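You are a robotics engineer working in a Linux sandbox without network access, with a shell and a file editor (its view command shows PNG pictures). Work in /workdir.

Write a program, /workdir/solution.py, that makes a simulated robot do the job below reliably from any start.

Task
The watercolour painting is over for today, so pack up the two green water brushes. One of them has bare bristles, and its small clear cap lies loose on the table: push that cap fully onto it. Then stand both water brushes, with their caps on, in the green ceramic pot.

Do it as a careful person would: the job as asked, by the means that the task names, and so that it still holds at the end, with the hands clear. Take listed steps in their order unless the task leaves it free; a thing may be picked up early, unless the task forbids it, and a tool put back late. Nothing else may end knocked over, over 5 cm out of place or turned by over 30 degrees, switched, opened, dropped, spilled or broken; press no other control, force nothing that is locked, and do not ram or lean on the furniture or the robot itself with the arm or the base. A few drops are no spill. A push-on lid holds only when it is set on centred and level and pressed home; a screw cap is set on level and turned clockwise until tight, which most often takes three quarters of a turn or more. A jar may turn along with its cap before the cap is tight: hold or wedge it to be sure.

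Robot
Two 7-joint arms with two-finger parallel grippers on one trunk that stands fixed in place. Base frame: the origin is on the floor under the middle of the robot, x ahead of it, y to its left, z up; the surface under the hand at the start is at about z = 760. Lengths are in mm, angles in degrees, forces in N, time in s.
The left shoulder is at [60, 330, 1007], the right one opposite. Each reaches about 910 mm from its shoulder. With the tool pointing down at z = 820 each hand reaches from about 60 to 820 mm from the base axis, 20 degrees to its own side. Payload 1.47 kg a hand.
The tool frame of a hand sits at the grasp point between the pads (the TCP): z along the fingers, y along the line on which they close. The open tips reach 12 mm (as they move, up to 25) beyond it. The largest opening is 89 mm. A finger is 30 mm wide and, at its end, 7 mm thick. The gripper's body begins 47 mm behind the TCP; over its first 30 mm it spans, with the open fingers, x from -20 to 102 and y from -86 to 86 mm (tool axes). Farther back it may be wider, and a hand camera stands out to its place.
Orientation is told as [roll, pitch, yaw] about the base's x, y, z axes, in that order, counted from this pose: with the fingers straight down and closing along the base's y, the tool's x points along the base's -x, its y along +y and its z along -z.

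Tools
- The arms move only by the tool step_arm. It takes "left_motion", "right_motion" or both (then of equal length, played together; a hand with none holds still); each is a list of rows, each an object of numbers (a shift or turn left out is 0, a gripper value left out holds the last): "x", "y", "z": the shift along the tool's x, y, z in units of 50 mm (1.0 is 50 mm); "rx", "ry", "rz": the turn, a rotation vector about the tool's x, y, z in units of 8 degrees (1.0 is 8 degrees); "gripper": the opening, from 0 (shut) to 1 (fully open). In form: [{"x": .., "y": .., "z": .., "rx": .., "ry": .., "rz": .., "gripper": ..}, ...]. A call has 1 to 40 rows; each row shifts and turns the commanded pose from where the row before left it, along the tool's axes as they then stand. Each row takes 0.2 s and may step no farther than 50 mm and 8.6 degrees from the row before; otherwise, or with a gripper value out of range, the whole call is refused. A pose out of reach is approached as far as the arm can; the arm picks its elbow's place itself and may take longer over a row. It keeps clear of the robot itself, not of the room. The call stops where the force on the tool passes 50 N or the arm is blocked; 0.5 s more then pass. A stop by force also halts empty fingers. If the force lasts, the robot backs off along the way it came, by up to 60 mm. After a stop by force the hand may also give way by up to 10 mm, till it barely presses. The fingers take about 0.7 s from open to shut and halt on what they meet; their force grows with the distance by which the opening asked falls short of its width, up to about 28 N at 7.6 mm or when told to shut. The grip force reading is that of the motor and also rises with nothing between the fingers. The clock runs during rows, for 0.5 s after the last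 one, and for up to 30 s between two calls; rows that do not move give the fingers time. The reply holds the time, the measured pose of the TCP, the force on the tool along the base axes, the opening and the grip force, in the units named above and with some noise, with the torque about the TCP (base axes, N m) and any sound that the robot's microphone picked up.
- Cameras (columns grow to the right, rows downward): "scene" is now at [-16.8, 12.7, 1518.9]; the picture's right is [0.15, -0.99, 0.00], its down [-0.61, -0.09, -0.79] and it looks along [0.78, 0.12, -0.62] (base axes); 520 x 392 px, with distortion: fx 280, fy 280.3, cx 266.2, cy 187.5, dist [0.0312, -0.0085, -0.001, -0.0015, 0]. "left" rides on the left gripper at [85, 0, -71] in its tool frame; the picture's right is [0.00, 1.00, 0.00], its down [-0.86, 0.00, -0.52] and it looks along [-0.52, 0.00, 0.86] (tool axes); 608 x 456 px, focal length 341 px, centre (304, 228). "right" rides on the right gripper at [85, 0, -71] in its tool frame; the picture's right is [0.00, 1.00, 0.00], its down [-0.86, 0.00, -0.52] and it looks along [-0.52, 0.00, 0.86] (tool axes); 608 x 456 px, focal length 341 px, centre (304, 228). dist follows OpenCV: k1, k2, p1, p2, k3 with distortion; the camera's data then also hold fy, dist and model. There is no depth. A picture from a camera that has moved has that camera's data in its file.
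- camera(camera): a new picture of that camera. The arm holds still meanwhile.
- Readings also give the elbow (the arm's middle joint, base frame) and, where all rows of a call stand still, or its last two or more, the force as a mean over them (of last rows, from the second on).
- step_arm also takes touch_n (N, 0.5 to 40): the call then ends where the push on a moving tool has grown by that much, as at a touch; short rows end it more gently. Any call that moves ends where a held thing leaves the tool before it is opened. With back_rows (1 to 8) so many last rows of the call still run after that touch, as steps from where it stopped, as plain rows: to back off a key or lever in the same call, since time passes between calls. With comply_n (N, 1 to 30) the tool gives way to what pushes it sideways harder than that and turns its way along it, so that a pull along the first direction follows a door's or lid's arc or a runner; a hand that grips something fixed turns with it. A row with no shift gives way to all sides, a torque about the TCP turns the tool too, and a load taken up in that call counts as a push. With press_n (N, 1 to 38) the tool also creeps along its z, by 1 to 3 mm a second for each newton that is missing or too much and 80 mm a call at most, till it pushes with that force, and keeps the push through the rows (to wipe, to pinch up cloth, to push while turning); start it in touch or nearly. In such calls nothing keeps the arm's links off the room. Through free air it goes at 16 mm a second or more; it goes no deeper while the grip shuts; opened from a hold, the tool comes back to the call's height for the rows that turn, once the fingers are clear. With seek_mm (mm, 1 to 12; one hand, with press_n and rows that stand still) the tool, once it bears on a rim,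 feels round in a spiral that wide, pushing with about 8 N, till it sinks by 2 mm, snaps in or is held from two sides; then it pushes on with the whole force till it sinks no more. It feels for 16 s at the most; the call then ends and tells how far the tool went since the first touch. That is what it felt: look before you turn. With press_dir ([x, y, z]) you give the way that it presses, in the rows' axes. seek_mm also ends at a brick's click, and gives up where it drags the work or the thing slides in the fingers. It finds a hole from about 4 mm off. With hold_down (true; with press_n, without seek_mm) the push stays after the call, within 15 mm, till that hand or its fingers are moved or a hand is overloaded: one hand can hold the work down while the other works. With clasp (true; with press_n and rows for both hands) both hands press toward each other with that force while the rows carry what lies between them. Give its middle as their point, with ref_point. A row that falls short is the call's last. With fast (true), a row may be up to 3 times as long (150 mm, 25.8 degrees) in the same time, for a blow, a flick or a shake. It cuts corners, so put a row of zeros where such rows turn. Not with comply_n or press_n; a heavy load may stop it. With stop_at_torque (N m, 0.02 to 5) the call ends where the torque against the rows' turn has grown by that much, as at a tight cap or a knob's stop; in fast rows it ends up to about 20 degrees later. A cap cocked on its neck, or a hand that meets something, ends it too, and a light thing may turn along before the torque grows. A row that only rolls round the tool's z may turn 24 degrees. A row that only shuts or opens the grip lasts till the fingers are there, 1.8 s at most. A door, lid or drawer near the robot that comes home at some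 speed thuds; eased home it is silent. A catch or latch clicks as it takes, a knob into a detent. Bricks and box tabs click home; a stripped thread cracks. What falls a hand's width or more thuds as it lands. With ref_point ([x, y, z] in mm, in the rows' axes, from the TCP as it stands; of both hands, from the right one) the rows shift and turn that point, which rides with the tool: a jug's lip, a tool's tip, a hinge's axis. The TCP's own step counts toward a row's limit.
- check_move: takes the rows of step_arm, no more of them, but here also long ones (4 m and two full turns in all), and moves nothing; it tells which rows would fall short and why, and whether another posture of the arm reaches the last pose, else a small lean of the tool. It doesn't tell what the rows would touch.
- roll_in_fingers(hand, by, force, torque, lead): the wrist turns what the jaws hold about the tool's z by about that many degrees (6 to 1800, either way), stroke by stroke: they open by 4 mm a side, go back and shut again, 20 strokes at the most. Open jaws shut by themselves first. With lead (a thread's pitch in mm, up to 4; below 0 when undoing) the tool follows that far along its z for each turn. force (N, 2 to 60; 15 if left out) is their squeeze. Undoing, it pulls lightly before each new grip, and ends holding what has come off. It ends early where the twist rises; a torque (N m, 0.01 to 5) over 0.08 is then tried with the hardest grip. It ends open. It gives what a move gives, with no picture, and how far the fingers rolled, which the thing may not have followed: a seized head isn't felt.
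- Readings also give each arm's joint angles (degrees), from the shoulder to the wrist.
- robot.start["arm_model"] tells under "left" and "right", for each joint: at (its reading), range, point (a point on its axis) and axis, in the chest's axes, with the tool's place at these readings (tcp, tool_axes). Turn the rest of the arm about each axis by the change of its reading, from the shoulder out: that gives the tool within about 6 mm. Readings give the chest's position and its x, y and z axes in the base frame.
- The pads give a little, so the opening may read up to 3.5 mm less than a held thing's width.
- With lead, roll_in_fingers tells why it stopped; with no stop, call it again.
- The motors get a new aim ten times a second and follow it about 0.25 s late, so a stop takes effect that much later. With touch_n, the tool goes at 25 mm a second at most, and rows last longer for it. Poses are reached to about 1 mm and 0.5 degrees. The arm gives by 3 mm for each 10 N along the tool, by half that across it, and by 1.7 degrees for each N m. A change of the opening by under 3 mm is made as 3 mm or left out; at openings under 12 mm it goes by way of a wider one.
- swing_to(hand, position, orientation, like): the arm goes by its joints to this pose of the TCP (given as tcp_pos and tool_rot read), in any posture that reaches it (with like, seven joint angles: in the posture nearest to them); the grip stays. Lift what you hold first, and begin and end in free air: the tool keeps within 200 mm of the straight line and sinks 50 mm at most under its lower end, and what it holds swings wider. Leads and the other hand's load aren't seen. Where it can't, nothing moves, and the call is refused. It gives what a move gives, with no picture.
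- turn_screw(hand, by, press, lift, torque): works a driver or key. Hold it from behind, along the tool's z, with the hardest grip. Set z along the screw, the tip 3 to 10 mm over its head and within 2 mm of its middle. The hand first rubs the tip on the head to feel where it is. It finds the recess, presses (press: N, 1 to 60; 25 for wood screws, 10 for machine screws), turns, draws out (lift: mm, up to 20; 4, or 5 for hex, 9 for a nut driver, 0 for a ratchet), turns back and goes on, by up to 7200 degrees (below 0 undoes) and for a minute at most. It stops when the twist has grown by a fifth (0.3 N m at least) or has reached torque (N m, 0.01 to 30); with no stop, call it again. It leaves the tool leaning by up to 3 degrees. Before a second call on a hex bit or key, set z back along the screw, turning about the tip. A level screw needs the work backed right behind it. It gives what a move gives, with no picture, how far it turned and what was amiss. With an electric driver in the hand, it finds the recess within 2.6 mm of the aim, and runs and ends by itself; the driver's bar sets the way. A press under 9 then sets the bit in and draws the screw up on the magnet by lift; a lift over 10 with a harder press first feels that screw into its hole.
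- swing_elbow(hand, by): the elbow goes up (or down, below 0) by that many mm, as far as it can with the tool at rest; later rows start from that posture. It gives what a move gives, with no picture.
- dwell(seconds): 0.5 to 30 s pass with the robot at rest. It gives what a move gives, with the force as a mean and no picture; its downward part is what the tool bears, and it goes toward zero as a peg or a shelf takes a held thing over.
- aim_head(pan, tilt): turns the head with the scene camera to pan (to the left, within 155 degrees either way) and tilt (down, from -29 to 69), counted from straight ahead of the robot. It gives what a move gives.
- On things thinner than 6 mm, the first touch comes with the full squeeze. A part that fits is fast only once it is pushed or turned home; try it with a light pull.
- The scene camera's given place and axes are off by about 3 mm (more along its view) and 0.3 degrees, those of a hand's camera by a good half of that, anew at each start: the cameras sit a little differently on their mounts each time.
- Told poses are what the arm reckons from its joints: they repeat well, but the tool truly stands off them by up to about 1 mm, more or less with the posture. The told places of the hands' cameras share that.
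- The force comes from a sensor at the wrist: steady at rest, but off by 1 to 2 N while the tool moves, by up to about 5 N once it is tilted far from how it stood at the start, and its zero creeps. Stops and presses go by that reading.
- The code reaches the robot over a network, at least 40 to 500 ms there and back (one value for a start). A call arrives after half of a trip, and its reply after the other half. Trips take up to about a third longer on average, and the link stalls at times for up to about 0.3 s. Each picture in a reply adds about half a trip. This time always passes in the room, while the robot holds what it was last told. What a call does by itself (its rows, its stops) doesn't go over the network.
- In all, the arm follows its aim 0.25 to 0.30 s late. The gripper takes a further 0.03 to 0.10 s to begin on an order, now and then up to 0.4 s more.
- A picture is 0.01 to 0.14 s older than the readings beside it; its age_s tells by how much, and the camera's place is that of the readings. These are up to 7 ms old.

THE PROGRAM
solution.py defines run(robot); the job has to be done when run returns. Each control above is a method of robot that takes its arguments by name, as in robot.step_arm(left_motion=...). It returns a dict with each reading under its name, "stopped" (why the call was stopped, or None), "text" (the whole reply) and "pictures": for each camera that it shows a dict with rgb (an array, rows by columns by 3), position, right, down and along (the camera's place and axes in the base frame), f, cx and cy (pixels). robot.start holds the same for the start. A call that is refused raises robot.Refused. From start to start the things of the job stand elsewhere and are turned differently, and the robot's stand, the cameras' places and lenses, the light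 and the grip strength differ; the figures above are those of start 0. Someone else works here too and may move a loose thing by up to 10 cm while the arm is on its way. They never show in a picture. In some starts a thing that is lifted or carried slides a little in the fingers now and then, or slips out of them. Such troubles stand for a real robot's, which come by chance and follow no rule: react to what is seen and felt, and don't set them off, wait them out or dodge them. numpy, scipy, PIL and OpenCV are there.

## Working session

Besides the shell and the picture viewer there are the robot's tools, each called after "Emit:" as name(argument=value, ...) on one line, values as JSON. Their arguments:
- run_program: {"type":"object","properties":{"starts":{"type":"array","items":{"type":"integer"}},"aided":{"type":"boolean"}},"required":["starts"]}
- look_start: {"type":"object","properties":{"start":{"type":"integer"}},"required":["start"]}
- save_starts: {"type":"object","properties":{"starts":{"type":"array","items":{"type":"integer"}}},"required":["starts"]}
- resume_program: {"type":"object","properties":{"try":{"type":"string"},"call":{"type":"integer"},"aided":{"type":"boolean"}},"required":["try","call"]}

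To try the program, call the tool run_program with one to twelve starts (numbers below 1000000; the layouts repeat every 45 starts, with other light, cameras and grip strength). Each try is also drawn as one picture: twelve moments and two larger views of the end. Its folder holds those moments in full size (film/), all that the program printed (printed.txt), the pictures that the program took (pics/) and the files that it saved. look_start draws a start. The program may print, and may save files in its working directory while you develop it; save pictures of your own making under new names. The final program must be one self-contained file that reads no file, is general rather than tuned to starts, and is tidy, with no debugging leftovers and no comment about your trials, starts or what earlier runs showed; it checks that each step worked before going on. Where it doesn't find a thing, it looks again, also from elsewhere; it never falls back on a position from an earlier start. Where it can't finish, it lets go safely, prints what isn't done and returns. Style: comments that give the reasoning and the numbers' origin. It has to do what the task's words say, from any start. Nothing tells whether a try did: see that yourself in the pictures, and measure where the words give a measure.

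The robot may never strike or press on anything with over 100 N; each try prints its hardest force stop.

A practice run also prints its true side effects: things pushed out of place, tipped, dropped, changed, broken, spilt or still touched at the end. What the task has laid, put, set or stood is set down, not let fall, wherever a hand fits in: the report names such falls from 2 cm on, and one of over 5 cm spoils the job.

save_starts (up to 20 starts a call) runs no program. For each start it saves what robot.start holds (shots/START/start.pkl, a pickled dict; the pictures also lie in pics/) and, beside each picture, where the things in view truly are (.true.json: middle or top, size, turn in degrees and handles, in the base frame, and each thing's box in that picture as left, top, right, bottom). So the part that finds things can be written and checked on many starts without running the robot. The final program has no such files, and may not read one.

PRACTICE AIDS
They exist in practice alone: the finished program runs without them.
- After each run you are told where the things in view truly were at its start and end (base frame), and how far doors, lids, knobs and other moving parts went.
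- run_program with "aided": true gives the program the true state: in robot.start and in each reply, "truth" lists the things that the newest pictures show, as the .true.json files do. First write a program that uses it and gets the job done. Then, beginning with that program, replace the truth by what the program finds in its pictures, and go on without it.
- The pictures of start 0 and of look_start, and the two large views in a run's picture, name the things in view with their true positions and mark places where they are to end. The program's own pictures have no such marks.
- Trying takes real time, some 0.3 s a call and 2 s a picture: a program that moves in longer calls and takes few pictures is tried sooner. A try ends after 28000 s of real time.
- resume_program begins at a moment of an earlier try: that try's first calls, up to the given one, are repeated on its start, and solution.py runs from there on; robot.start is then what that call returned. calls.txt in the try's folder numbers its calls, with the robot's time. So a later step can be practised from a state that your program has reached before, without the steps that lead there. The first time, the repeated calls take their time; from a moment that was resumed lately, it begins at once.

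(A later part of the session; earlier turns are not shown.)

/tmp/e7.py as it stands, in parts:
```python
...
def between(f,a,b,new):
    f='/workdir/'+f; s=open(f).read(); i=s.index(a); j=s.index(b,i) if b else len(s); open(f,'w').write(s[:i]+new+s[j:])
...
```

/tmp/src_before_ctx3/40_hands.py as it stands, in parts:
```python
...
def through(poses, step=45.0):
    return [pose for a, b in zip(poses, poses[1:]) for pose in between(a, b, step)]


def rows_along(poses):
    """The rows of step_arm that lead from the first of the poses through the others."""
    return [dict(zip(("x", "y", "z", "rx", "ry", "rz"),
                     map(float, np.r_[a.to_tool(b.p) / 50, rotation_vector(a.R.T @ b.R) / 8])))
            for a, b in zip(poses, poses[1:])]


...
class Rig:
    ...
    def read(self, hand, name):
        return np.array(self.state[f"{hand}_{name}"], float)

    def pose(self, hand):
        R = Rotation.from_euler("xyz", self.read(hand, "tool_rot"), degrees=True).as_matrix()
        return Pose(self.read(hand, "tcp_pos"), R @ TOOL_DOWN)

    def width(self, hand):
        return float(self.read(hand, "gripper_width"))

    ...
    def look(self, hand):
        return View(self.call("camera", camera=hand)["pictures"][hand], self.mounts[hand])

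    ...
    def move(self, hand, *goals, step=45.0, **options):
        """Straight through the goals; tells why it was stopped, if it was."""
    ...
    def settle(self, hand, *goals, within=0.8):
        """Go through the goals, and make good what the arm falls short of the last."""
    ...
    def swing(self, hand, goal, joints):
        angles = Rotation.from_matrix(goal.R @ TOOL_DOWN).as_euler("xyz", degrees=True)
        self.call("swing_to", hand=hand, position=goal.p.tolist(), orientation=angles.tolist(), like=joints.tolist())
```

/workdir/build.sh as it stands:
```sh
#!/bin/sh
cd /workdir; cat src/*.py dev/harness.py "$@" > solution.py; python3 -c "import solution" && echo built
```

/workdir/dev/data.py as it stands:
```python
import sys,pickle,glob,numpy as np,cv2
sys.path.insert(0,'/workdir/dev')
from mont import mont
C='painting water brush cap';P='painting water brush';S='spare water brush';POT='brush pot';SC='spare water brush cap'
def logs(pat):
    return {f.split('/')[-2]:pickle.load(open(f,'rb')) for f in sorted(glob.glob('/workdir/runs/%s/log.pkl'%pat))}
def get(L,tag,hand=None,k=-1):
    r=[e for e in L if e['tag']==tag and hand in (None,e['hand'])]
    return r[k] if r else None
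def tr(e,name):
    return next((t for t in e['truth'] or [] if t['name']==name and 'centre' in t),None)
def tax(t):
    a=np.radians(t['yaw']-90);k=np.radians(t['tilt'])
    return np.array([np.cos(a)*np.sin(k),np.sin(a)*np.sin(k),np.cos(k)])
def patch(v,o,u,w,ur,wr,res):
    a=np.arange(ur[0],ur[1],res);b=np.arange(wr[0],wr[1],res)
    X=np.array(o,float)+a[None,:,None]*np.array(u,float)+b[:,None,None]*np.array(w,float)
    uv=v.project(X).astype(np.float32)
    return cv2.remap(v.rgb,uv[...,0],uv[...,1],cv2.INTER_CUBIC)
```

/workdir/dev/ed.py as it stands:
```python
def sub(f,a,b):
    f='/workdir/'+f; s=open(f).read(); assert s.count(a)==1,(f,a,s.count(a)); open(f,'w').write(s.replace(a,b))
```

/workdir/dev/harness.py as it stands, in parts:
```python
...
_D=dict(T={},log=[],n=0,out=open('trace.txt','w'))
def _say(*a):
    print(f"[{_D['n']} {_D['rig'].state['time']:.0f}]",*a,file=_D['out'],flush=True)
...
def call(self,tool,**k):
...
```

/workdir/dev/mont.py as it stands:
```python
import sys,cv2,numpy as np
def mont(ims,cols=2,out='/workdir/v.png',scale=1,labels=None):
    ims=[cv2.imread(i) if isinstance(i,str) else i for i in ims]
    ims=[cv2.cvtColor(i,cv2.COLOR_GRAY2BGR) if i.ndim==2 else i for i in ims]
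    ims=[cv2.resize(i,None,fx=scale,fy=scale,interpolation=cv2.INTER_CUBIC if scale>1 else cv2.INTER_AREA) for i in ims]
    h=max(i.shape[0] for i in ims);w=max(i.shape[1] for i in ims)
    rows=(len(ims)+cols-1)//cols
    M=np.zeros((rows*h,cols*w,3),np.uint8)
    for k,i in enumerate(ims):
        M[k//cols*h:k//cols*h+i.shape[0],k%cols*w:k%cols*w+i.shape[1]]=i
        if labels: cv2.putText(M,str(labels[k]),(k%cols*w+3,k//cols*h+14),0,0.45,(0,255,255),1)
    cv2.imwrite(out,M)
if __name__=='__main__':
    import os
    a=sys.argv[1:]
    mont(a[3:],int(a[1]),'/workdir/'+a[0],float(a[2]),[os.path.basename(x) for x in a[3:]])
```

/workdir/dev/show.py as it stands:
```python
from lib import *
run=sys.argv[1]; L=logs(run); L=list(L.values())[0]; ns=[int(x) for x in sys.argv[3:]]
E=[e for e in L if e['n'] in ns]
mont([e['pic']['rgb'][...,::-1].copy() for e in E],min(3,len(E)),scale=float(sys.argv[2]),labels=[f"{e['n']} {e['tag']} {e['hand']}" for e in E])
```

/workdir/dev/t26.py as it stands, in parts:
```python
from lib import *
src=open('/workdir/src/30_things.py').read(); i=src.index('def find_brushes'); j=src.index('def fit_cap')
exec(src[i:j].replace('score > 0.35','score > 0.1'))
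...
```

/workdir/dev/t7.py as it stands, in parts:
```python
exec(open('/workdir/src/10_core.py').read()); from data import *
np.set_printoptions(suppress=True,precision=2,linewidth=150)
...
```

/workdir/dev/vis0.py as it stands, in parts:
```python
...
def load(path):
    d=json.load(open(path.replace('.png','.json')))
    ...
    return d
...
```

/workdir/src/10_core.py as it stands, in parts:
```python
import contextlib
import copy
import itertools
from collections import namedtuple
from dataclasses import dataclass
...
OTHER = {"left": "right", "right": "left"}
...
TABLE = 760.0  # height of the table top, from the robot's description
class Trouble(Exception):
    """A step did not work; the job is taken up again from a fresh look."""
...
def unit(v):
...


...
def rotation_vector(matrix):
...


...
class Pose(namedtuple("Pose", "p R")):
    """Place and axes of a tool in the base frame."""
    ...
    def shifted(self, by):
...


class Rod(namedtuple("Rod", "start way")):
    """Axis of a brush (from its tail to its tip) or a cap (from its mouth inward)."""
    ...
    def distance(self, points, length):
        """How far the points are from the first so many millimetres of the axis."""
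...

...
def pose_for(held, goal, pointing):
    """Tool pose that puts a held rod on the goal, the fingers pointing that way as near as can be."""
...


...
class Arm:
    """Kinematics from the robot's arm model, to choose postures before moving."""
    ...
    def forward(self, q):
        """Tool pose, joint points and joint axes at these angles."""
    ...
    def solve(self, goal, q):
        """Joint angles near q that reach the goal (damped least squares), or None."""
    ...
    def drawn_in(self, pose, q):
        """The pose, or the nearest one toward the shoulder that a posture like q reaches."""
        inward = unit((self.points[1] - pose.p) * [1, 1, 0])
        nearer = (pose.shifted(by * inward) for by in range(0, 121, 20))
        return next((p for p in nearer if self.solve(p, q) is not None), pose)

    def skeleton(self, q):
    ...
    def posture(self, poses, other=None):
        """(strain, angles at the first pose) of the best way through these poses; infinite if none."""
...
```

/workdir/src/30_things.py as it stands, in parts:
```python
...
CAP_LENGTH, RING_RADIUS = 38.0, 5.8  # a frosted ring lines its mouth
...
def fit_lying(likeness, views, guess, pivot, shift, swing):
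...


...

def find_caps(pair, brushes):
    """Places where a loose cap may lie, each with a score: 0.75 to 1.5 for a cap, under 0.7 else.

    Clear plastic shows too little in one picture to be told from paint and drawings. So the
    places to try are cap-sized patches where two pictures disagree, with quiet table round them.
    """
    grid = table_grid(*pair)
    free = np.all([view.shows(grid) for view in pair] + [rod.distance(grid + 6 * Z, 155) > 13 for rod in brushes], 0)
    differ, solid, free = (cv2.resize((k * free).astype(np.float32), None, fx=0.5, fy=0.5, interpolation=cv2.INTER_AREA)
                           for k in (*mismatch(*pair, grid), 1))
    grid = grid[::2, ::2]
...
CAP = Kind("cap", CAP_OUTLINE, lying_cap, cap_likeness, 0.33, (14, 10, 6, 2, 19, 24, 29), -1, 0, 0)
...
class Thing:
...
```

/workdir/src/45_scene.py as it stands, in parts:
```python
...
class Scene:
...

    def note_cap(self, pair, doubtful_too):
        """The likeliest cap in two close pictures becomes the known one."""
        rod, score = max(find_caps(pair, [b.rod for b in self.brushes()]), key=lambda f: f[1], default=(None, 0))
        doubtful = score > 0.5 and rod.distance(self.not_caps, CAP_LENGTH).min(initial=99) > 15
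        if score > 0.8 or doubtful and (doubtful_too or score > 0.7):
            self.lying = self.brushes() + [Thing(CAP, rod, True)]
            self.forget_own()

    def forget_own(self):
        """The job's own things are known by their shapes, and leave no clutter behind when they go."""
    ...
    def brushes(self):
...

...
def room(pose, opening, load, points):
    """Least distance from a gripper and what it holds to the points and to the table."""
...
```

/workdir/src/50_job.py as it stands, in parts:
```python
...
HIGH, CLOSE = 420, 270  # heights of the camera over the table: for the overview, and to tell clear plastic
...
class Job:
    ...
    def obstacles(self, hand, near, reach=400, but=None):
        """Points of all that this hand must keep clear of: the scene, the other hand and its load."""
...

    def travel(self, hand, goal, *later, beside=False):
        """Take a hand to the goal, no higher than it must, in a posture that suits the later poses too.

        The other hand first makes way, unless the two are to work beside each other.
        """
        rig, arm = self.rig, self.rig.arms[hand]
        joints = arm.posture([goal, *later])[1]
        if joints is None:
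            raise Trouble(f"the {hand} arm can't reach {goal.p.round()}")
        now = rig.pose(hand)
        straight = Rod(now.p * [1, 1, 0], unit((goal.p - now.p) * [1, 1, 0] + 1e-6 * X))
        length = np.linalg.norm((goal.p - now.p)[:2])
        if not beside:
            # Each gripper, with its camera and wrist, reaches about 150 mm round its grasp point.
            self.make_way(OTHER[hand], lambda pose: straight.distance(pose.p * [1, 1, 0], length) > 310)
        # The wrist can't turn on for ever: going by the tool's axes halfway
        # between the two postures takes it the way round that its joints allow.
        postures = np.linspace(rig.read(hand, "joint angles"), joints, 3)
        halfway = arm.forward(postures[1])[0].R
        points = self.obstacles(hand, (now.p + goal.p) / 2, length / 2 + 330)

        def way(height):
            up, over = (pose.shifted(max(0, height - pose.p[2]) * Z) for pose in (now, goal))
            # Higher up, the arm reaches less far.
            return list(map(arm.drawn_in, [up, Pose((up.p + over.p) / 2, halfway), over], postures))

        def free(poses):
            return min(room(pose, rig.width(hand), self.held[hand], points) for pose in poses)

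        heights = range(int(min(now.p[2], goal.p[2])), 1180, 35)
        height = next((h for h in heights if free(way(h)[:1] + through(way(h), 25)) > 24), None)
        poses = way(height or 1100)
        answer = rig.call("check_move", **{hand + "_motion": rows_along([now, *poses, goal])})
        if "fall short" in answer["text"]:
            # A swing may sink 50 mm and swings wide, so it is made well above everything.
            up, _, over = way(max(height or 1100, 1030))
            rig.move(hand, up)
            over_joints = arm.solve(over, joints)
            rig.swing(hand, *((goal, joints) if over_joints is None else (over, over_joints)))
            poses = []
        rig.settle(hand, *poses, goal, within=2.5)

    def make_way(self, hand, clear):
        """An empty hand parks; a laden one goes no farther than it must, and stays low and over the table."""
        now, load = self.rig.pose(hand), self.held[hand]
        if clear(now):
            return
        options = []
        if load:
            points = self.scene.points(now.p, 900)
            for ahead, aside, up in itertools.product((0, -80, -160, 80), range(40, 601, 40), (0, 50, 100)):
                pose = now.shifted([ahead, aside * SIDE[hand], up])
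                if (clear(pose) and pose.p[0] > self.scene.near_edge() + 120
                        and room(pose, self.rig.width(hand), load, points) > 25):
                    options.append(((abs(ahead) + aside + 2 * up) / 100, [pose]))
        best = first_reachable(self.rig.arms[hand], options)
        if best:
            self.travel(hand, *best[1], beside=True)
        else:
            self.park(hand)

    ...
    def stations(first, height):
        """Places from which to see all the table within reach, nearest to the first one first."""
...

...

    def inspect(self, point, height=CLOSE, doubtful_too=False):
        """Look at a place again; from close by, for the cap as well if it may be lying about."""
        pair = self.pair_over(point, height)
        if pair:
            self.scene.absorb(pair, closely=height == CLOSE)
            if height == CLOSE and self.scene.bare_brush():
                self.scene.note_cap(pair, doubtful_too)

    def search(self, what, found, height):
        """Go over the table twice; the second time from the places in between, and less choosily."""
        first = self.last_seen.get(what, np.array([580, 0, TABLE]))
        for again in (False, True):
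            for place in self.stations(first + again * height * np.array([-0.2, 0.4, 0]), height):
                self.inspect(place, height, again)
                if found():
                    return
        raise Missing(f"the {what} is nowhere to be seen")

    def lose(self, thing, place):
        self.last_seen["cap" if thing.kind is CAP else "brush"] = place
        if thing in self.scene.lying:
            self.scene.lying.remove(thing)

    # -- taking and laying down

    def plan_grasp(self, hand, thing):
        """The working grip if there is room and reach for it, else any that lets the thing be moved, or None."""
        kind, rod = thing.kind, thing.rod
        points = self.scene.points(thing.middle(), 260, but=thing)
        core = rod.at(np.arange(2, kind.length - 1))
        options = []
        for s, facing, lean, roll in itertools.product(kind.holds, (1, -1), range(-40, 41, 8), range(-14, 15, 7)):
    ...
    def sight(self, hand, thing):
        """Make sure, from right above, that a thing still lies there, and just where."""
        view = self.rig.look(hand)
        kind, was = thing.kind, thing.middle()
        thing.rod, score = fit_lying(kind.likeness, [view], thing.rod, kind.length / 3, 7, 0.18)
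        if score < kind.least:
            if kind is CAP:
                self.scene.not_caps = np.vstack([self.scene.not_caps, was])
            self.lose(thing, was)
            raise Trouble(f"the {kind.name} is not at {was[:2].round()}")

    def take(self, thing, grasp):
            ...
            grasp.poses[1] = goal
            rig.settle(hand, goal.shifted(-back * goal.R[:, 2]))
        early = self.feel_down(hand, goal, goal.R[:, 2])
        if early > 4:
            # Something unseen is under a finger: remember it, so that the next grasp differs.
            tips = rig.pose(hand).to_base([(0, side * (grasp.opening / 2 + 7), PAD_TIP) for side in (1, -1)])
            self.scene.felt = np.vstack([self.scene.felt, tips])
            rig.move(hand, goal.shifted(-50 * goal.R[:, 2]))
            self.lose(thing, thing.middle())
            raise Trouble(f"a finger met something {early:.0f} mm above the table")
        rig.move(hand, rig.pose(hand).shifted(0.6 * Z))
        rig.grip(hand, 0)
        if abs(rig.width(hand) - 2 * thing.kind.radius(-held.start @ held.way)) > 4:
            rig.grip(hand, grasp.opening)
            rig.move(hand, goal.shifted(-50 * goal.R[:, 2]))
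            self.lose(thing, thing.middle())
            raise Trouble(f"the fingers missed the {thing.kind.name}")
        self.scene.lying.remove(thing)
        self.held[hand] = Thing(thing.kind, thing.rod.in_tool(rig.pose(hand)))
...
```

View /workdir/runs/021_start204/film.png

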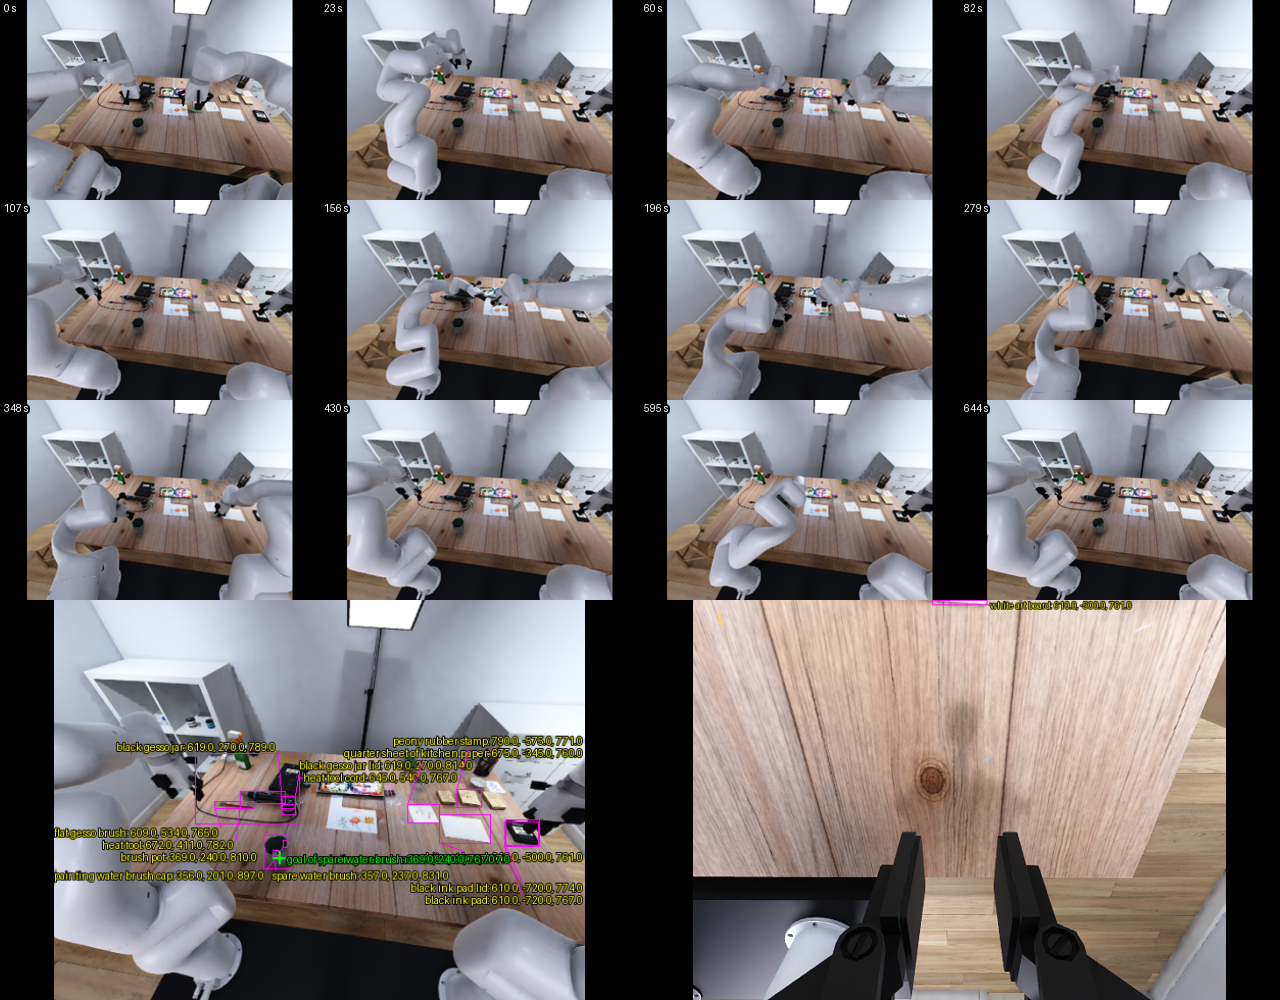

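```bash
cd /workdir/dev && python3 show.py '021_start204' 0.9 113 114 208 210 262 264; cat lib.py
```

```text
import glob as _g
for _f in sorted(_g.glob('/workdir/src/[0-4]*.py')): exec(compile(open(_f).read(),_f,'exec'))
from data import *
import time
np.set_printoptions(suppress=True,precision=2,linewidth=170)
def mounts(L):
    return {h:mount_error([View(e['pic'],np.zeros(3)) for e in L if e['hand']==h and e['tag'].startswith(('survey','look'))]) for h in HANDS}
```

View /workdir/v.png

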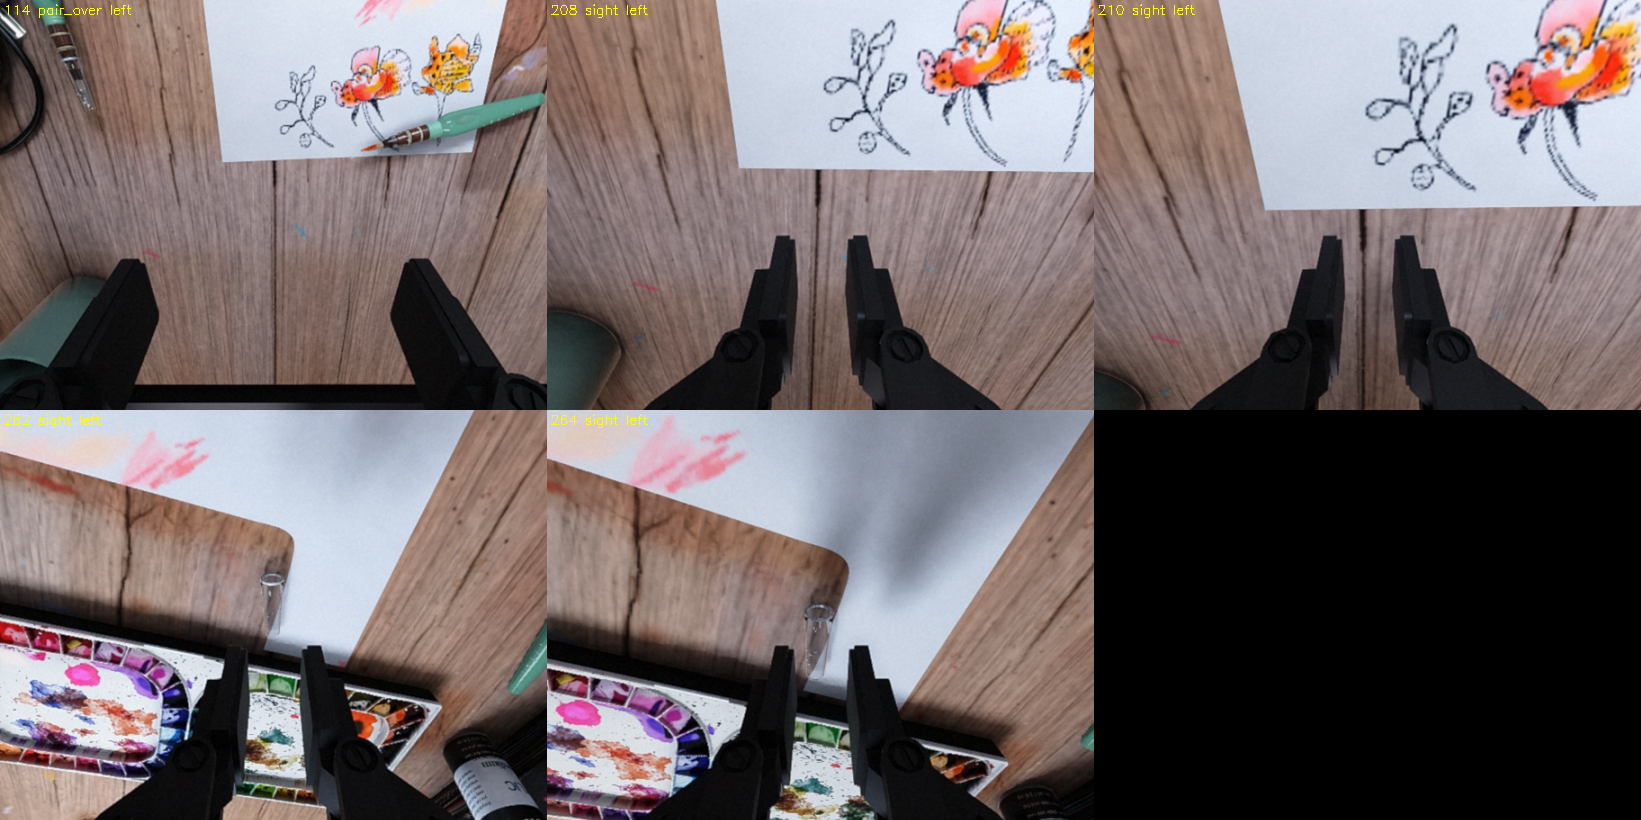

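```bash
cd /workdir && cat dev/moved.py; cat dev/data.py; sed -n 160,172p runs/021_start208/calls.txt | cut -c1-300; grep -n -B3 -A6 CHECK runs/021_start208/trace.txt | cut -c1-330;  grep -n -B3 -A3 CHECK runs/021_start203/trace.txt | cut -c1-330; grep -n -B3 -A3 CHECK runs/021_start206/trace.txt | cut -c1-330
```

```text
import sys; from data import *
for pat in sys.argv[1:]:
  for f in sorted(glob.glob(f'/workdir/runs/{pat}/log.pkl')):
    L=pickle.load(open(f,'rb')); T={}; out=[]
    for e in L:
        for t in e.get('truth') or []:
            n=t['name']
            if 'centre' not in t or 'disc magnet' in n or 'handle' in n or 'cord' in n: continue
            if n in T and np.linalg.norm(np.subtract(t['centre'],T[n]))>6:
                if n not in (C,P,S,SC) or (t['centre'][2]<775 and T[n][2]<775): out.append(f"{e.get('n')}:{n[:22]} {np.subtract(t['centre'],T[n])[:2].round().tolist()}")
            T[n]=t['centre']
    if out: print(f.split('/')[-2],out[:6])
import sys,pickle,glob,numpy as np,cv2
sys.path.insert(0,'/workdir/dev')
from mont import mont
C='painting water brush cap';P='painting water brush';S='spare water brush';POT='brush pot';SC='spare water brush cap'
def logs(pat):
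    return {f.split('/')[-2]:pickle.load(open(f,'rb')) for f in sorted(glob.glob('/workdir/runs/%s/log.pkl'%pat))}
def get(L,tag,hand=None,k=-1):
    r=[e for e in L if e['tag']==tag and hand in (None,e['hand'])]
    return r[k] if r else None
def tr(e,name):
    return next((t for t in e['truth'] or [] if t['name']==name and 'centre' in t),None)
def tax(t):
    a=np.radians(t['yaw']-90);k=np.radians(t['tilt'])
    return np.array([np.cos(a)*np.sin(k),np.sin(a)*np.sin(k),np.cos(k)])
def patch(v,o,u,w,ur,wr,res):
    a=np.arange(ur[0],ur[1],res);b=np.arange(wr[0],wr[1],res)
    X=np.array(o,float)+a[None,:,None]*np.array(u,float)+b[:,None,None]*np.array(w,float)
    uv=v.project(X).astype(np.float32)
    return cv2.remap(v.rgb,uv[...,0],uv[...,1],cv2.INTER_CUBIC)
160 227.5 s step_arm
161 228.9 s dwell
162 230.3 s step_arm
163 231.6 s step_arm
164 233.1 s step_arm
165 236.2 s check_move
166 241.2 s step_arm
167 241.7 s check_move
168 246.1 s step_arm
169 246.7 s check_move
170 253.4 s step_arm
171 253.7 s camera
172 254.3 s camera
55-[162 303] feel_down left early -0.4
56-[166 307] check_hold left capped brush c[55.4  0.4 20.5] w[-1.   -0.01 -0.05] 13.1 [0.72, 0.64]
57-[166 307] plan_standing left foot [ 15.  22. -93.] way [ 0.09 -0.33  0.94] z[ 0.24 -0.89 -0.39]
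58:[166 307] CHECK left hand would fall short: row 2 (row 2: the arm is stretched; short by 61.0 mm and 48.0 degrees; another posture of the arm reaches the last pose)
59-[167 314] TROUBLE swing_to was refused: it found no way there; nothing moved
60-[170 322] feel_down left early 0.7
61-[172 325] lay_down left left capped brush [718.  240.  764.4] [-1.   -0.    0.05]
62-[172 325] empty_hands 
63-[178 335] inspect [641. 240. 768.] ['capped brush [717.6 237.9 764.4] [-1.    0.01  0.05]']
64-[178 335] plan_grasp left capped brush cost 0.0 proper True [127.8  -0.   20.6] z[ 0.  0. -1.]
57-[170 345] feel_down left early 0.1
58-[174 350] check_hold left capped brush c[54.  -1.4 21.1] w[-1.    0.03 -0.06] 13.3 [0.71, 0.61]
59-[174 350] plan_standing left foot [ -2.  26. -93.] way [-0.24 -0.24  0.94] z[-0.65 -0.65 -0.39]
60:[174 350] CHECK left hand would fall short: row 2 (row 2: the arm is stretched; short by 105.0 mm and 31.0 degrees; another posture of the arm reaches the last pose)
61-[180 364] check_hold left capped brush c[51.9 -1.  23.5] w[-1.    0.02 -0.06] 13.3 [0.62, 0.57]
62-[182 373] feel_down left early 1.2
63-[185 382] park right 
81-[223 360] feel_down left early 0.4
82-[227 364] check_hold left capped brush c[54.7  0.1 17.3] w[-1.    0.   -0.05] 12.8 [0.63, 0.57]
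83-[227 364] plan_standing left foot [  5.  26. -93.] way [-0.3  -0.17  0.94] z[-0.8  -0.46 -0.39]
84:[227 364] CHECK left hand would fall short: row 2 (row 2: the arm is stretched; short by 58.0 mm and 39.0 degrees; another posture of the arm reaches the last pose)
85-[233 378] check_hold left capped brush c[52.8  0.  20.3] w[-1.   -0.01 -0.07] 12.8 [0.55, 0.56]
86-[235 385] feel_down left early 0.6
87-[238 393] park right 
```

```bash
cd /workdir/dev && cat > t28.py <<'EOF'
from lib import *
s0=pickle.load(open('/workdir/shots/0/start.pkl','rb'))
arm=Arm(s0,'left')
print(arm.low,arm.high)
for run,n,foot,way,z in (('021_start208',166,(15,22),(0.09,-0.33,0.94),(0.24,-0.89,-0.39)),('021_start203',174,(-2,26),(-.24,-.24,.94),(-.65,-.65,-.39)),('021_start206',227,(5,26),(-.3,-.17,.94),(-.8,-.46,-.39))):
    L=list(logs(run).values())[0]; e=[e for e in L if e['n']==n][0]
    now=Pose(*e['poses']['left']); held=Rod(*e['held']['left'][1])
    rod=Rod(e['pot']+[*foot,-93],unit(np.array(way)))
    g=pose_for(held,rod,np.array(z)); goal=g.shifted(115*Z)
    q0=arm.posture([now])[1]; q1=arm.posture([goal,g])[1]
    print(run,now.p,now.R[:,0],goal.p,'turn',np.linalg.norm(rotation_vector(now.R.T@goal.R)).round())
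    print(' q0',q0.round(),'\n q1',q1.round()); h=arm.forward((q0+q1)/2)[0]; print(' half',h.p,h.R[:,0],h.R[:,2])
    q=q0
    for p in between(now,goal):
        q=arm.solve(p,q) if q is not None else None
        print('   ',None if q is None else q.round())
EOF
python3 t28.py
```

```text
[-163. -104. -163.   28. -163.  -83. -163.] [163. 106. 163. 169. 163. 166. 163.]
021_start208 [702.1 232.8 834. ] [0.98 0.18 0.  ] [ 644.18   88.29 1009.82] turn 119.0
 q0 [ 15.  48.  -4.  69. -10.  69.  27.] 
 q1 [ -2.  18.  10. 107.  79.  57.  63.]
 half [648.94 125.72 895.89] [ 0.59  0.67 -0.46] [-0.07 -0.52 -0.85]
    [13. 49. -2. 64. -5. 74. 29.]
    [12. 49. -1. 61. -0. 78. 32.]
    [10. 50.  0. 59.  4. 81. 36.]
    [ 8. 49.  1. 58.  9. 83. 40.]
    [ 6. 48.  3. 59. 14. 84. 44.]
    [ 4. 46.  4. 61. 19. 83. 47.]
    [ 2. 44.  5. 65. 24. 82. 51.]
    [ 1. 41.  6. 69. 30. 79. 54.]
    [-1. 38.  7. 74. 35. 77. 57.]
    [-2. 35.  8. 80. 41. 73. 59.]
    [-4. 32.  9. 86. 48. 70. 61.]
    [-5. 28. 11. 91. 54. 67. 62.]
    [-6. 25. 12. 97. 62. 63. 63.]
    [ -6.  22.  13. 102.  69.  60.  63.]
    [ -6.  19.  15. 107.  78.  56.  64.]
021_start203 [653.9 130.4 834.1] [0.98 0.19 0.01] [ 390.08  104.07 1009.66] turn 79.0
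 q0 [ 24.  45.  -2.  74. -11.  70.  38.] 
 q1 [  2.  12.   4. 111.  47. 105.  43.]
 half [503.   141.06 887.88] [ 0.7   0.47 -0.54] [-0.51 -0.2  -0.84]
    [22. 42.  0. 75. -6. 75. 38.]
    [19. 39.  2. 76. -0. 80. 38.]
    [16. 36.  3. 78.  6. 84. 38.]
    [14. 33.  5. 80. 11. 88. 39.]
    [11. 30.  5. 84. 17. 92. 40.]
    [ 9. 27.  6. 88. 23. 95. 41.]
    [ 6. 24.  6. 93. 29. 97. 41.]
    [  4.  20.   6.  99.  35. 100.  42.]
    [  2.  16.   6. 105.  41. 102.  43.]
    [  0.  12.   6. 112.  47. 105.  43.]
021_start206 [622.9  22.  831.5] [ 0.02 -1.    0.01] [ 478.65  149.21 1007.84] turn 130.0
 q0 [ 29.  41.  -0.  81.   0.  58. -61.] 
 q1 [  1.  39.   4.  72.  37. 125.  41.]
 half [544.8  100.64 877.1 ] [ 0.81 -0.42 -0.4 ] [-0.52 -0.2  -0.83]
    [ 29.  42.  -1.  76.   1.  66. -55.]
    [ 29.  44.  -2.  71.   3.  74. -50.]
    [ 29.  46.  -3.  66.   4.  82. -45.]
    [ 29.  48.  -4.  61.   6.  90. -40.]
    [ 28.  50.  -4.  55.   8.  98. -35.]
    [ 27.  53.  -5.  49.  10. 105. -29.]
    [ 25.  56.  -5.  42.  12. 112. -23.]
    [ 23.  59.  -5.  36.  15. 119. -16.]
    [ 21.  62.  -4.  30.  18. 125.  -9.]
    [ 19.  63.  -4.  28.  21. 130.  -2.]
    [ 17.  61.  -4.  32.  24. 131.   5.]
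    [ 16.  58.  -4.  38.  27. 131.  11.]
    [ 14.  54.  -5.  45.  30. 131.  16.]
    [ 13.  51.  -6.  51.  34. 130.  21.]
    [ 12.  47.  -7.  58.  37. 130.  27.]
    [ 11.  43.  -9.  64.  40. 129.  32.]
    [ 10.  39. -10.  71.  43. 128.  37.]
```

```bash
cd /workdir && grep -n "" runs/021_start208/calls.txt | sed -n 140,172p | tr '\n' ';'; cat > dev/probe2.py <<'EOF'

def _main(robot):
    job=Job(robot); rig=job.rig; _D['job']=job; hand='left'; arm=rig.arms[hand]
    print('joints',rig.read(hand,'joint angles'),rig.pose(hand).p, rig.width(hand))
    now=rig.pose(hand)
    held=Rod(np.array([129.4,0.8,24.2]),unit(np.array([-1,-.01,-.05])))
    rod=Rod(np.array([644.18,88.29,1009.82]),unit(np.array([0.09,-0.33,0.94])))
    goal=Pose(rod.start,pose_for(held,rod,np.array([0.24,-0.89,-0.39])).R)
    q1=arm.posture([goal,goal.shifted(-115*Z)])[1]
    print(q1)
    hq=(rig.read(hand,'joint angles')+q1)/2; H=arm.forward(hq)[0]; print(H)
    for name,poses in (('direct',[now,goal]),('half',[now,Pose((now.p+goal.p)/2,H.R),goal]),('fine',[now]+between(now,goal))):
        print(name,rig.call('check_move',left_motion=rows_along(poses))['text'][:400])
_D['main']=_main
EOF
./build.sh dev/probe2.py; grep -c . runs/021_start208/calls.txt; awk '$4=="swing_to"' runs/021_start208/calls.txt
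```

```text
140:140 203.4 s step_arm;141:141 204.7 s step_arm;142:142 206.0 s step_arm;143:143 207.2 s step_arm;144:144 208.5 s step_arm;145:145 209.8 s step_arm;146:146 211.1 s step_arm;147:147 212.3 s step_arm;148:148 212.7 s camera;149:149 213.2 s camera;150:150 215.3 s step_arm;151:151 216.7 s dwell;152:152 218.1 s step_arm;153:153 219.4 s step_arm;154:154 220.7 s step_arm;155:155 221.9 s step_arm;156:156 223.2 s step_arm;157:157 224.7 s step_arm;158:158 225.0 s camera;159:159 225.5 s camera;160:160 227.5 s step_arm;161:161 228.9 s dwell;162:162 230.3 s step_arm;163:163 231.6 s step_arm;164:164 233.1 s step_arm;165:165 236.2 s check_move;166:166 241.2 s step_arm;167:167 241.7 s check_move;168:168 246.1 s step_arm;169:169 246.7 s check_move;170:170 253.4 s step_arm;171:171 253.7 s camera;172:172 254.3 s camera;built
254
```

```bash
cd /workdir && sed -n 172,215p runs/021_start208/calls.txt | tr '\n' ';'
```

```text
172 254.3 s camera;173 256.2 s step_arm;174 262.1 s step_arm;175 263.4 s step_arm;176 266.6 s step_arm;177 267.1 s check_move;178 273.8 s step_arm;179 274.1 s check_move;180 278.6 s step_arm;181 280.3 s step_arm;182 280.6 s check_move;183 282.5 s step_arm;184 282.8 s camera;185 283.3 s check_move;186 285.2 s step_arm;187 285.5 s camera;188 289.8 s check_move;189 293.0 s step_arm;190 294.7 s step_arm;191 295.0 s camera;192 296.7 s step_arm;193 297.0 s camera;194 298.6 s step_arm;195 299.8 s step_arm;196 301.1 s step_arm;197 303.1 s step_arm;198 304.3 s step_arm;199 305.6 s step_arm;200 307.0 s step_arm;201 307.3 s camera;202 311.6 s check_move;203 313.8 s step_arm;204 315.2 s step_arm;205 316.5 s check_move;206 319.1 s step_arm;207 322.4 s step_arm;208 323.6 s step_arm;209 325.1 s step_arm;210 325.5 s check_move;211 327.8 s step_arm;212 329.2 s step_arm;213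 329.6 s check_move;214 331.4 s step_arm;215 331.8 s camera;
```

Emit:
resume_program(try="021_start208", call=201)

```text
start 208: the program ran to its end; ended at 309 s after 3 calls; force stops 0; side effects: spare brush is still touched; spare brush cap is still touched; picture: runs/022_start208/film.png
truly, at the start (base frame, mm): painting water brush middle [702.0, -132.0, 768.0], turned -179.0 degrees; spare water brush middle [755.0, 247.0, 768.0], turned -79.0 degrees; black ink pad lid middle [710.0, -670.0, 774.0], turned -94.0 degrees; black ink pad middle [710.0, -670.0, 767.0], turned -94.0 degrees; white art board middle [710.0, -450.0, 761.0], turned -3.0 degrees; brush pot middle [621.0, 93.0, 810.0], turned 20.0 degrees; black gesso jar lid middle [719.0, 320.0, 814.0], turned 5.0 degrees; spare water brush cap middle [696.0, 235.0, 771.0], turned -79.0 degrees
truly, at the end (base frame, mm): painting water brush middle [613.0, 69.0, 840.0], turned -102.0 degrees; brush pot top [622.0, 93.0, 767.0], turned 20.0 degrees; spare water brush middle [755.0, 247.0, 813.0], turned -79.0 degrees; spare water brush cap middle [696.0, 236.0, 817.0], turned -80.0 degrees; black gesso jar lid middle [719.0, 320.0, 814.0], turned 5.0 degrees; upper clip handle middle [762.0, 285.0, 770.0], turned to -0.0 degrees (shut 0.0, open 24.0); black gesso jar middle [719.0, 320.0, 789.0], turned 5.0 degrees; wide letter clip middle [765.0, 281.0, 764.0], turned -142.0 degrees; brush pot middle [622.0, 93.0, 810.0], turned 20.0 degrees; stamped watercolour card middle [718.0, 41.0, 760.0], its own corners [[634.0, 137.0, 760.0], [643.0, -81.0, 760.0], [772.0, -75.0, 760.0], [844.0, 146.0, 760.0]], 100% lying open; painting water brush cap middle [607.0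, 53.0, 897.0], turned -24.0 degrees; heat tool middle [772.0, 461.0, 782.0], turned 86.0 degrees; journal cover middle [933.0, 365.0, 786.0], turned to -0.0 degrees (shut 0.0, open 189.0); art journal middle [933.0, 367.0, 772.0], turned -97.0 degrees; watercolour palette middle [922.0, 44.0, 768.0], turned -88.0 degrees; black ink pad lid middle [710.0, -670.0, 774.0], turned -94.0 degrees
truly, parts that move: upper clip handle turns from 0 (shut) to 24 (open) degrees: -0 at the start, -0 to -0 on the way, -0 at the end; heat tool switch slides from 0 (shut) to 8 (open) mm: 0 at the start, 0 to 0 on the way, 0 at the end; journal cover turns from 0 (shut) to 189 (open) degrees: -0 at the start, -0 to -0 on the way, -0 at the end
joints [ 10.   48.1   4.6  68.1 -16.9  70.   30. ] [702.2 232.8 833.6] 13.1
[ -1.97  18.34   9.83 106.57  79.32  57.58  63.09]
Pose(p=array([642.08, 119.89, 896.8 ]), R=array([[ 0.6 ,  0.8 , -0.1 ],
       [ 0.65, -0.55, -0.52],
       [-0.46,  0.24, -0.85]]))
direct every row is in reach
half every row is in reach
fine every row is in reach
```

```bash
cd /workdir && cp -r src dev/src_021 && cat > dev/e1.py <<'EOF'
from ed import sub
import re
sub('src/10_core.py','import copy\n','import copy\nimport functools\n')
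sub('src/10_core.py','''        """The pose, or the nearest one toward the shoulder that a posture like q reaches."""
        inward = unit((self.points[1] - pose.p) * [1, 1, 0])
        nearer = (pose.shifted(by * inward) for by in range(0, 121, 20))
        return next((p for p in nearer if self.solve(p, q) is not None), pose)
''','''        """The pose, or else the nearest one toward the shoulder, that a posture like q reaches; or None."""
        inward = unit((self.points[1] - pose.p) * [1, 1, 0])
        nearer = (pose.shifted(by * inward) for by in range(0, 161, 40))
        return next((p for p in nearer if self.solve(p, q) is not None), None)
''')
s=open('/workdir/src/50_job.py').read()
a=s.index('    def travel('); b=s.index('    def make_way(')
s=s[:a]+'''    def travel(self, hand, goal, *later, beside=False):
        """Take a hand to the goal, in a posture that suits the later poses too.

        The other hand first makes way, unless the two are to work beside each other.
        """
        rig, arm = self.rig, self.rig.arms[hand]
        joints = arm.posture([goal, *later])[1]
        if joints is None:
            raise Trouble(f"the {hand} arm can't reach {goal.p.round()}")
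        now = rig.pose(hand)
        if not beside:
            level = (goal.p - now.p) * [1, 1, 0]
            straight, length = Rod(now.p * [1, 1, 0], unit(level + 1e-6 * X)), np.linalg.norm(level)
            # Each gripper, with its camera and wrist, reaches about 150 mm round its grasp point.
            self.make_way(OTHER[hand], lambda pose: straight.distance(pose.p * [1, 1, 0], length) > 310)
        for way in itertools.islice(self.ways(hand, goal, joints), 4):
            if "fall short" not in rig.call("check_move", **{hand + "_motion": rows_along([now, *way, goal])})["text"]:
                break
        else:
            # A swing by the joints goes wide and may sink 50 mm, so it is made well above everything.
            way, up, over = [], *(pose.shifted(max(0, 1060 - pose.p[2]) * Z) for pose in (now, goal))
            rig.move(hand, arm.drawn_in(up, rig.read(hand, "joint angles")) or up)
            over = arm.drawn_in(over, joints) or goal
            rig.swing(hand, over, arm.solve(over, joints))
        rig.settle(hand, *way, goal, within=2.5)

    def ways(self, hand, goal, joints):
        """Clear ways to the goal, each as its raised start, its middle and its raised end.

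        The lowest come first, so that what slips from the fingers does not fall far.
        """
        rig, arm = self.rig, self.rig.arms[hand]
        now = rig.pose(hand)
        points = self.obstacles(hand, (now.p + goal.p) / 2, np.linalg.norm(goal.p - now.p) / 2 + 330)
        # The wrist can't turn on for ever: going by the tool's axes halfway
        # between the two postures takes it the way round that its joints allow.
        postures = np.linspace(rig.read(hand, "joint angles"), joints, 3)
        halfway = arm.forward(postures[1])[0].R

        def gap(pose):
            return room(pose, rig.width(hand), self.held[hand], points)

        def clear(poses, least=24):  # the arm lags behind its aim, and so cuts corners
            return all(gap(pose) > least for pose in poses)

        @functools.cache
        def raised(is_goal, height):
            end = goal if is_goal else now
            pose = arm.drawn_in(end.shifted((height - end.p[2]) * Z), postures[2 * is_goal])
            # Right at an end there may be little room; rising from it must not leave much less.
            return pose and clear([pose]) and clear(between(end, pose, 25), min(gap(end), 12) - 4) and pose

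        heights = itertools.product(*(np.arange(end.p[2], max(end.p[2] + 1, 1180), 35) for end in (now, goal)))
        for first, last in sorted(heights, key=lambda pair: sum(pair) + max(pair)):
            up, over = raised(False, first), raised(True, last)
            middle = up and over and arm.drawn_in(Pose((up.p + over.p) / 2, halfway), postures[1])
            if middle and clear(through([up, middle, over], 25)):
                yield up, middle, over

'''+s[b:]
open('/workdir/src/50_job.py','w').write(s)
sub('src/45_scene.py','''    def note_cap(self, pair, doubtful_too):
        """The likeliest cap in two close pictures becomes the known one."""
        rod, score = max(find_caps(pair, [b.rod for b in self.brushes()]), key=lambda f: f[1], default=(None, 0))
        doubtful = score > 0.5 and rod.distance(self.not_caps, CAP_LENGTH).min(initial=99) > 15
        if score > 0.8 or doubtful and (doubtful_too or score > 0.7):
            self.lying = self.brushes() + [Thing(CAP, rod, True)]
            self.forget_own()
''','''    def note_cap(self, pair, least):
        """The likeliest cap in two close pictures becomes the known one; a doubtful place gets one chance."""
        for rod, score in sorted(find_caps(pair, [b.rod for b in self.brushes()]), key=lambda found: -found[1]):
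            if score > SURE_CAP or score > least and rod.distance(self.not_caps, CAP_LENGTH).min(initial=99) > 15:
                self.lying = self.brushes() + [Thing(CAP, rod, True)]
                self.forget_own()
                return
''')
sub('src/30_things.py','''def find_caps(pair, brushes):
    """Places where a loose cap may lie, each with a score: 0.75 to 1.5 for a cap, under 0.7 else.
''','''SURE_CAP = 0.82  # a cap mostly scores 0.9 to 1.4; plank joints and drawings reach 0.75


def find_caps(pair, brushes):
    """Places where a loose cap may lie, each with a score.
''')
sub('src/50_job.py','def inspect(self, point, height=CLOSE, doubtful_too=False):','def inspect(self, point, height=CLOSE, least=SURE_CAP):')
sub('src/50_job.py','self.scene.note_cap(pair, doubtful_too)','self.scene.note_cap(pair, least)')
sub('src/50_job.py','''        """Go over the table twice; the second time from the places in between, and less choosily."""
        first = self.last_seen.get(what, np.array([580, 0, TABLE]))
        for again in (False, True):
            for place in self.stations(first + again * height * np.array([-0.2, 0.4, 0]), height):
                self.inspect(place, height, again)
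''','''        """Go over the table up to three times, each time from other places and less choosily."""
        first = self.last_seen.get(what, np.array([580, 0, TABLE]))
        for aside, least in ((0, SURE_CAP), (1, 0.7), (-1, 0.5)):
            for place in self.stations(first + aside * height * np.array([-0.17, 0.36, 0]), height):
                self.inspect(place, height, least)
''')
sub('src/50_job.py','''            self.scene.lying.remove(thing)

    # -- taking''','''            self.scene.lying.remove(thing)

    def not_there(self, thing):
        place = thing.middle()
        if thing.kind is CAP:
            self.scene.not_caps = np.vstack([self.scene.not_caps, place])
        self.lose(thing, place)
        return Trouble(f"the {thing.kind.name} is not at {place[:2].round()}")

    # -- taking''')
sub('src/50_job.py','''        view = self.rig.look(hand)
        kind, was = thing.kind, thing.middle()
        thing.rod, score = fit_lying(kind.likeness, [view], thing.rod, kind.length / 3, 7, 0.18)
        if score < kind.least:
            if kind is CAP:
                self.scene.not_caps = np.vstack([self.scene.not_caps, was])
            self.lose(thing, was)
            raise Trouble(f"the {kind.name} is not at {was[:2].round()}")
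''','''        kind = thing.kind
        thing.rod, score = fit_lying(kind.likeness, [self.rig.look(hand)], thing.rod, kind.length / 3, 7, 0.18)
        if score < kind.least:
            raise self.not_there(thing)
''')
sub('src/50_job.py','''            self.lose(thing, thing.middle())
            raise Trouble(f"the fingers missed the {thing.kind.name}")
''','''            raise self.not_there(thing)
''')
EOF
cd dev && python3 e1.py && cd .. && cat >> dev/harness.py <<'EOF'
_ways=Job.ways
def ways(self,hand,goal,joints):
    t0=time.process_time(); now=self.rig.pose(hand); n=0
    for w in _ways(self,hand,goal,joints):
        n+=1
        if self.held[hand] or time.process_time()-t0>1.5: _say('way',hand,now.p.round(),*[p.p.round() for p in w],goal.p.round(),f'cpu {time.process_time()-t0:.1f}')
        yield w
    _say('CHECK no more ways after',n,hand,now.p.round(),goal.p.round(),f'cpu {time.process_time()-t0:.1f}')
Job.ways=ways
EOF
./build.sh
```

```text
built
```

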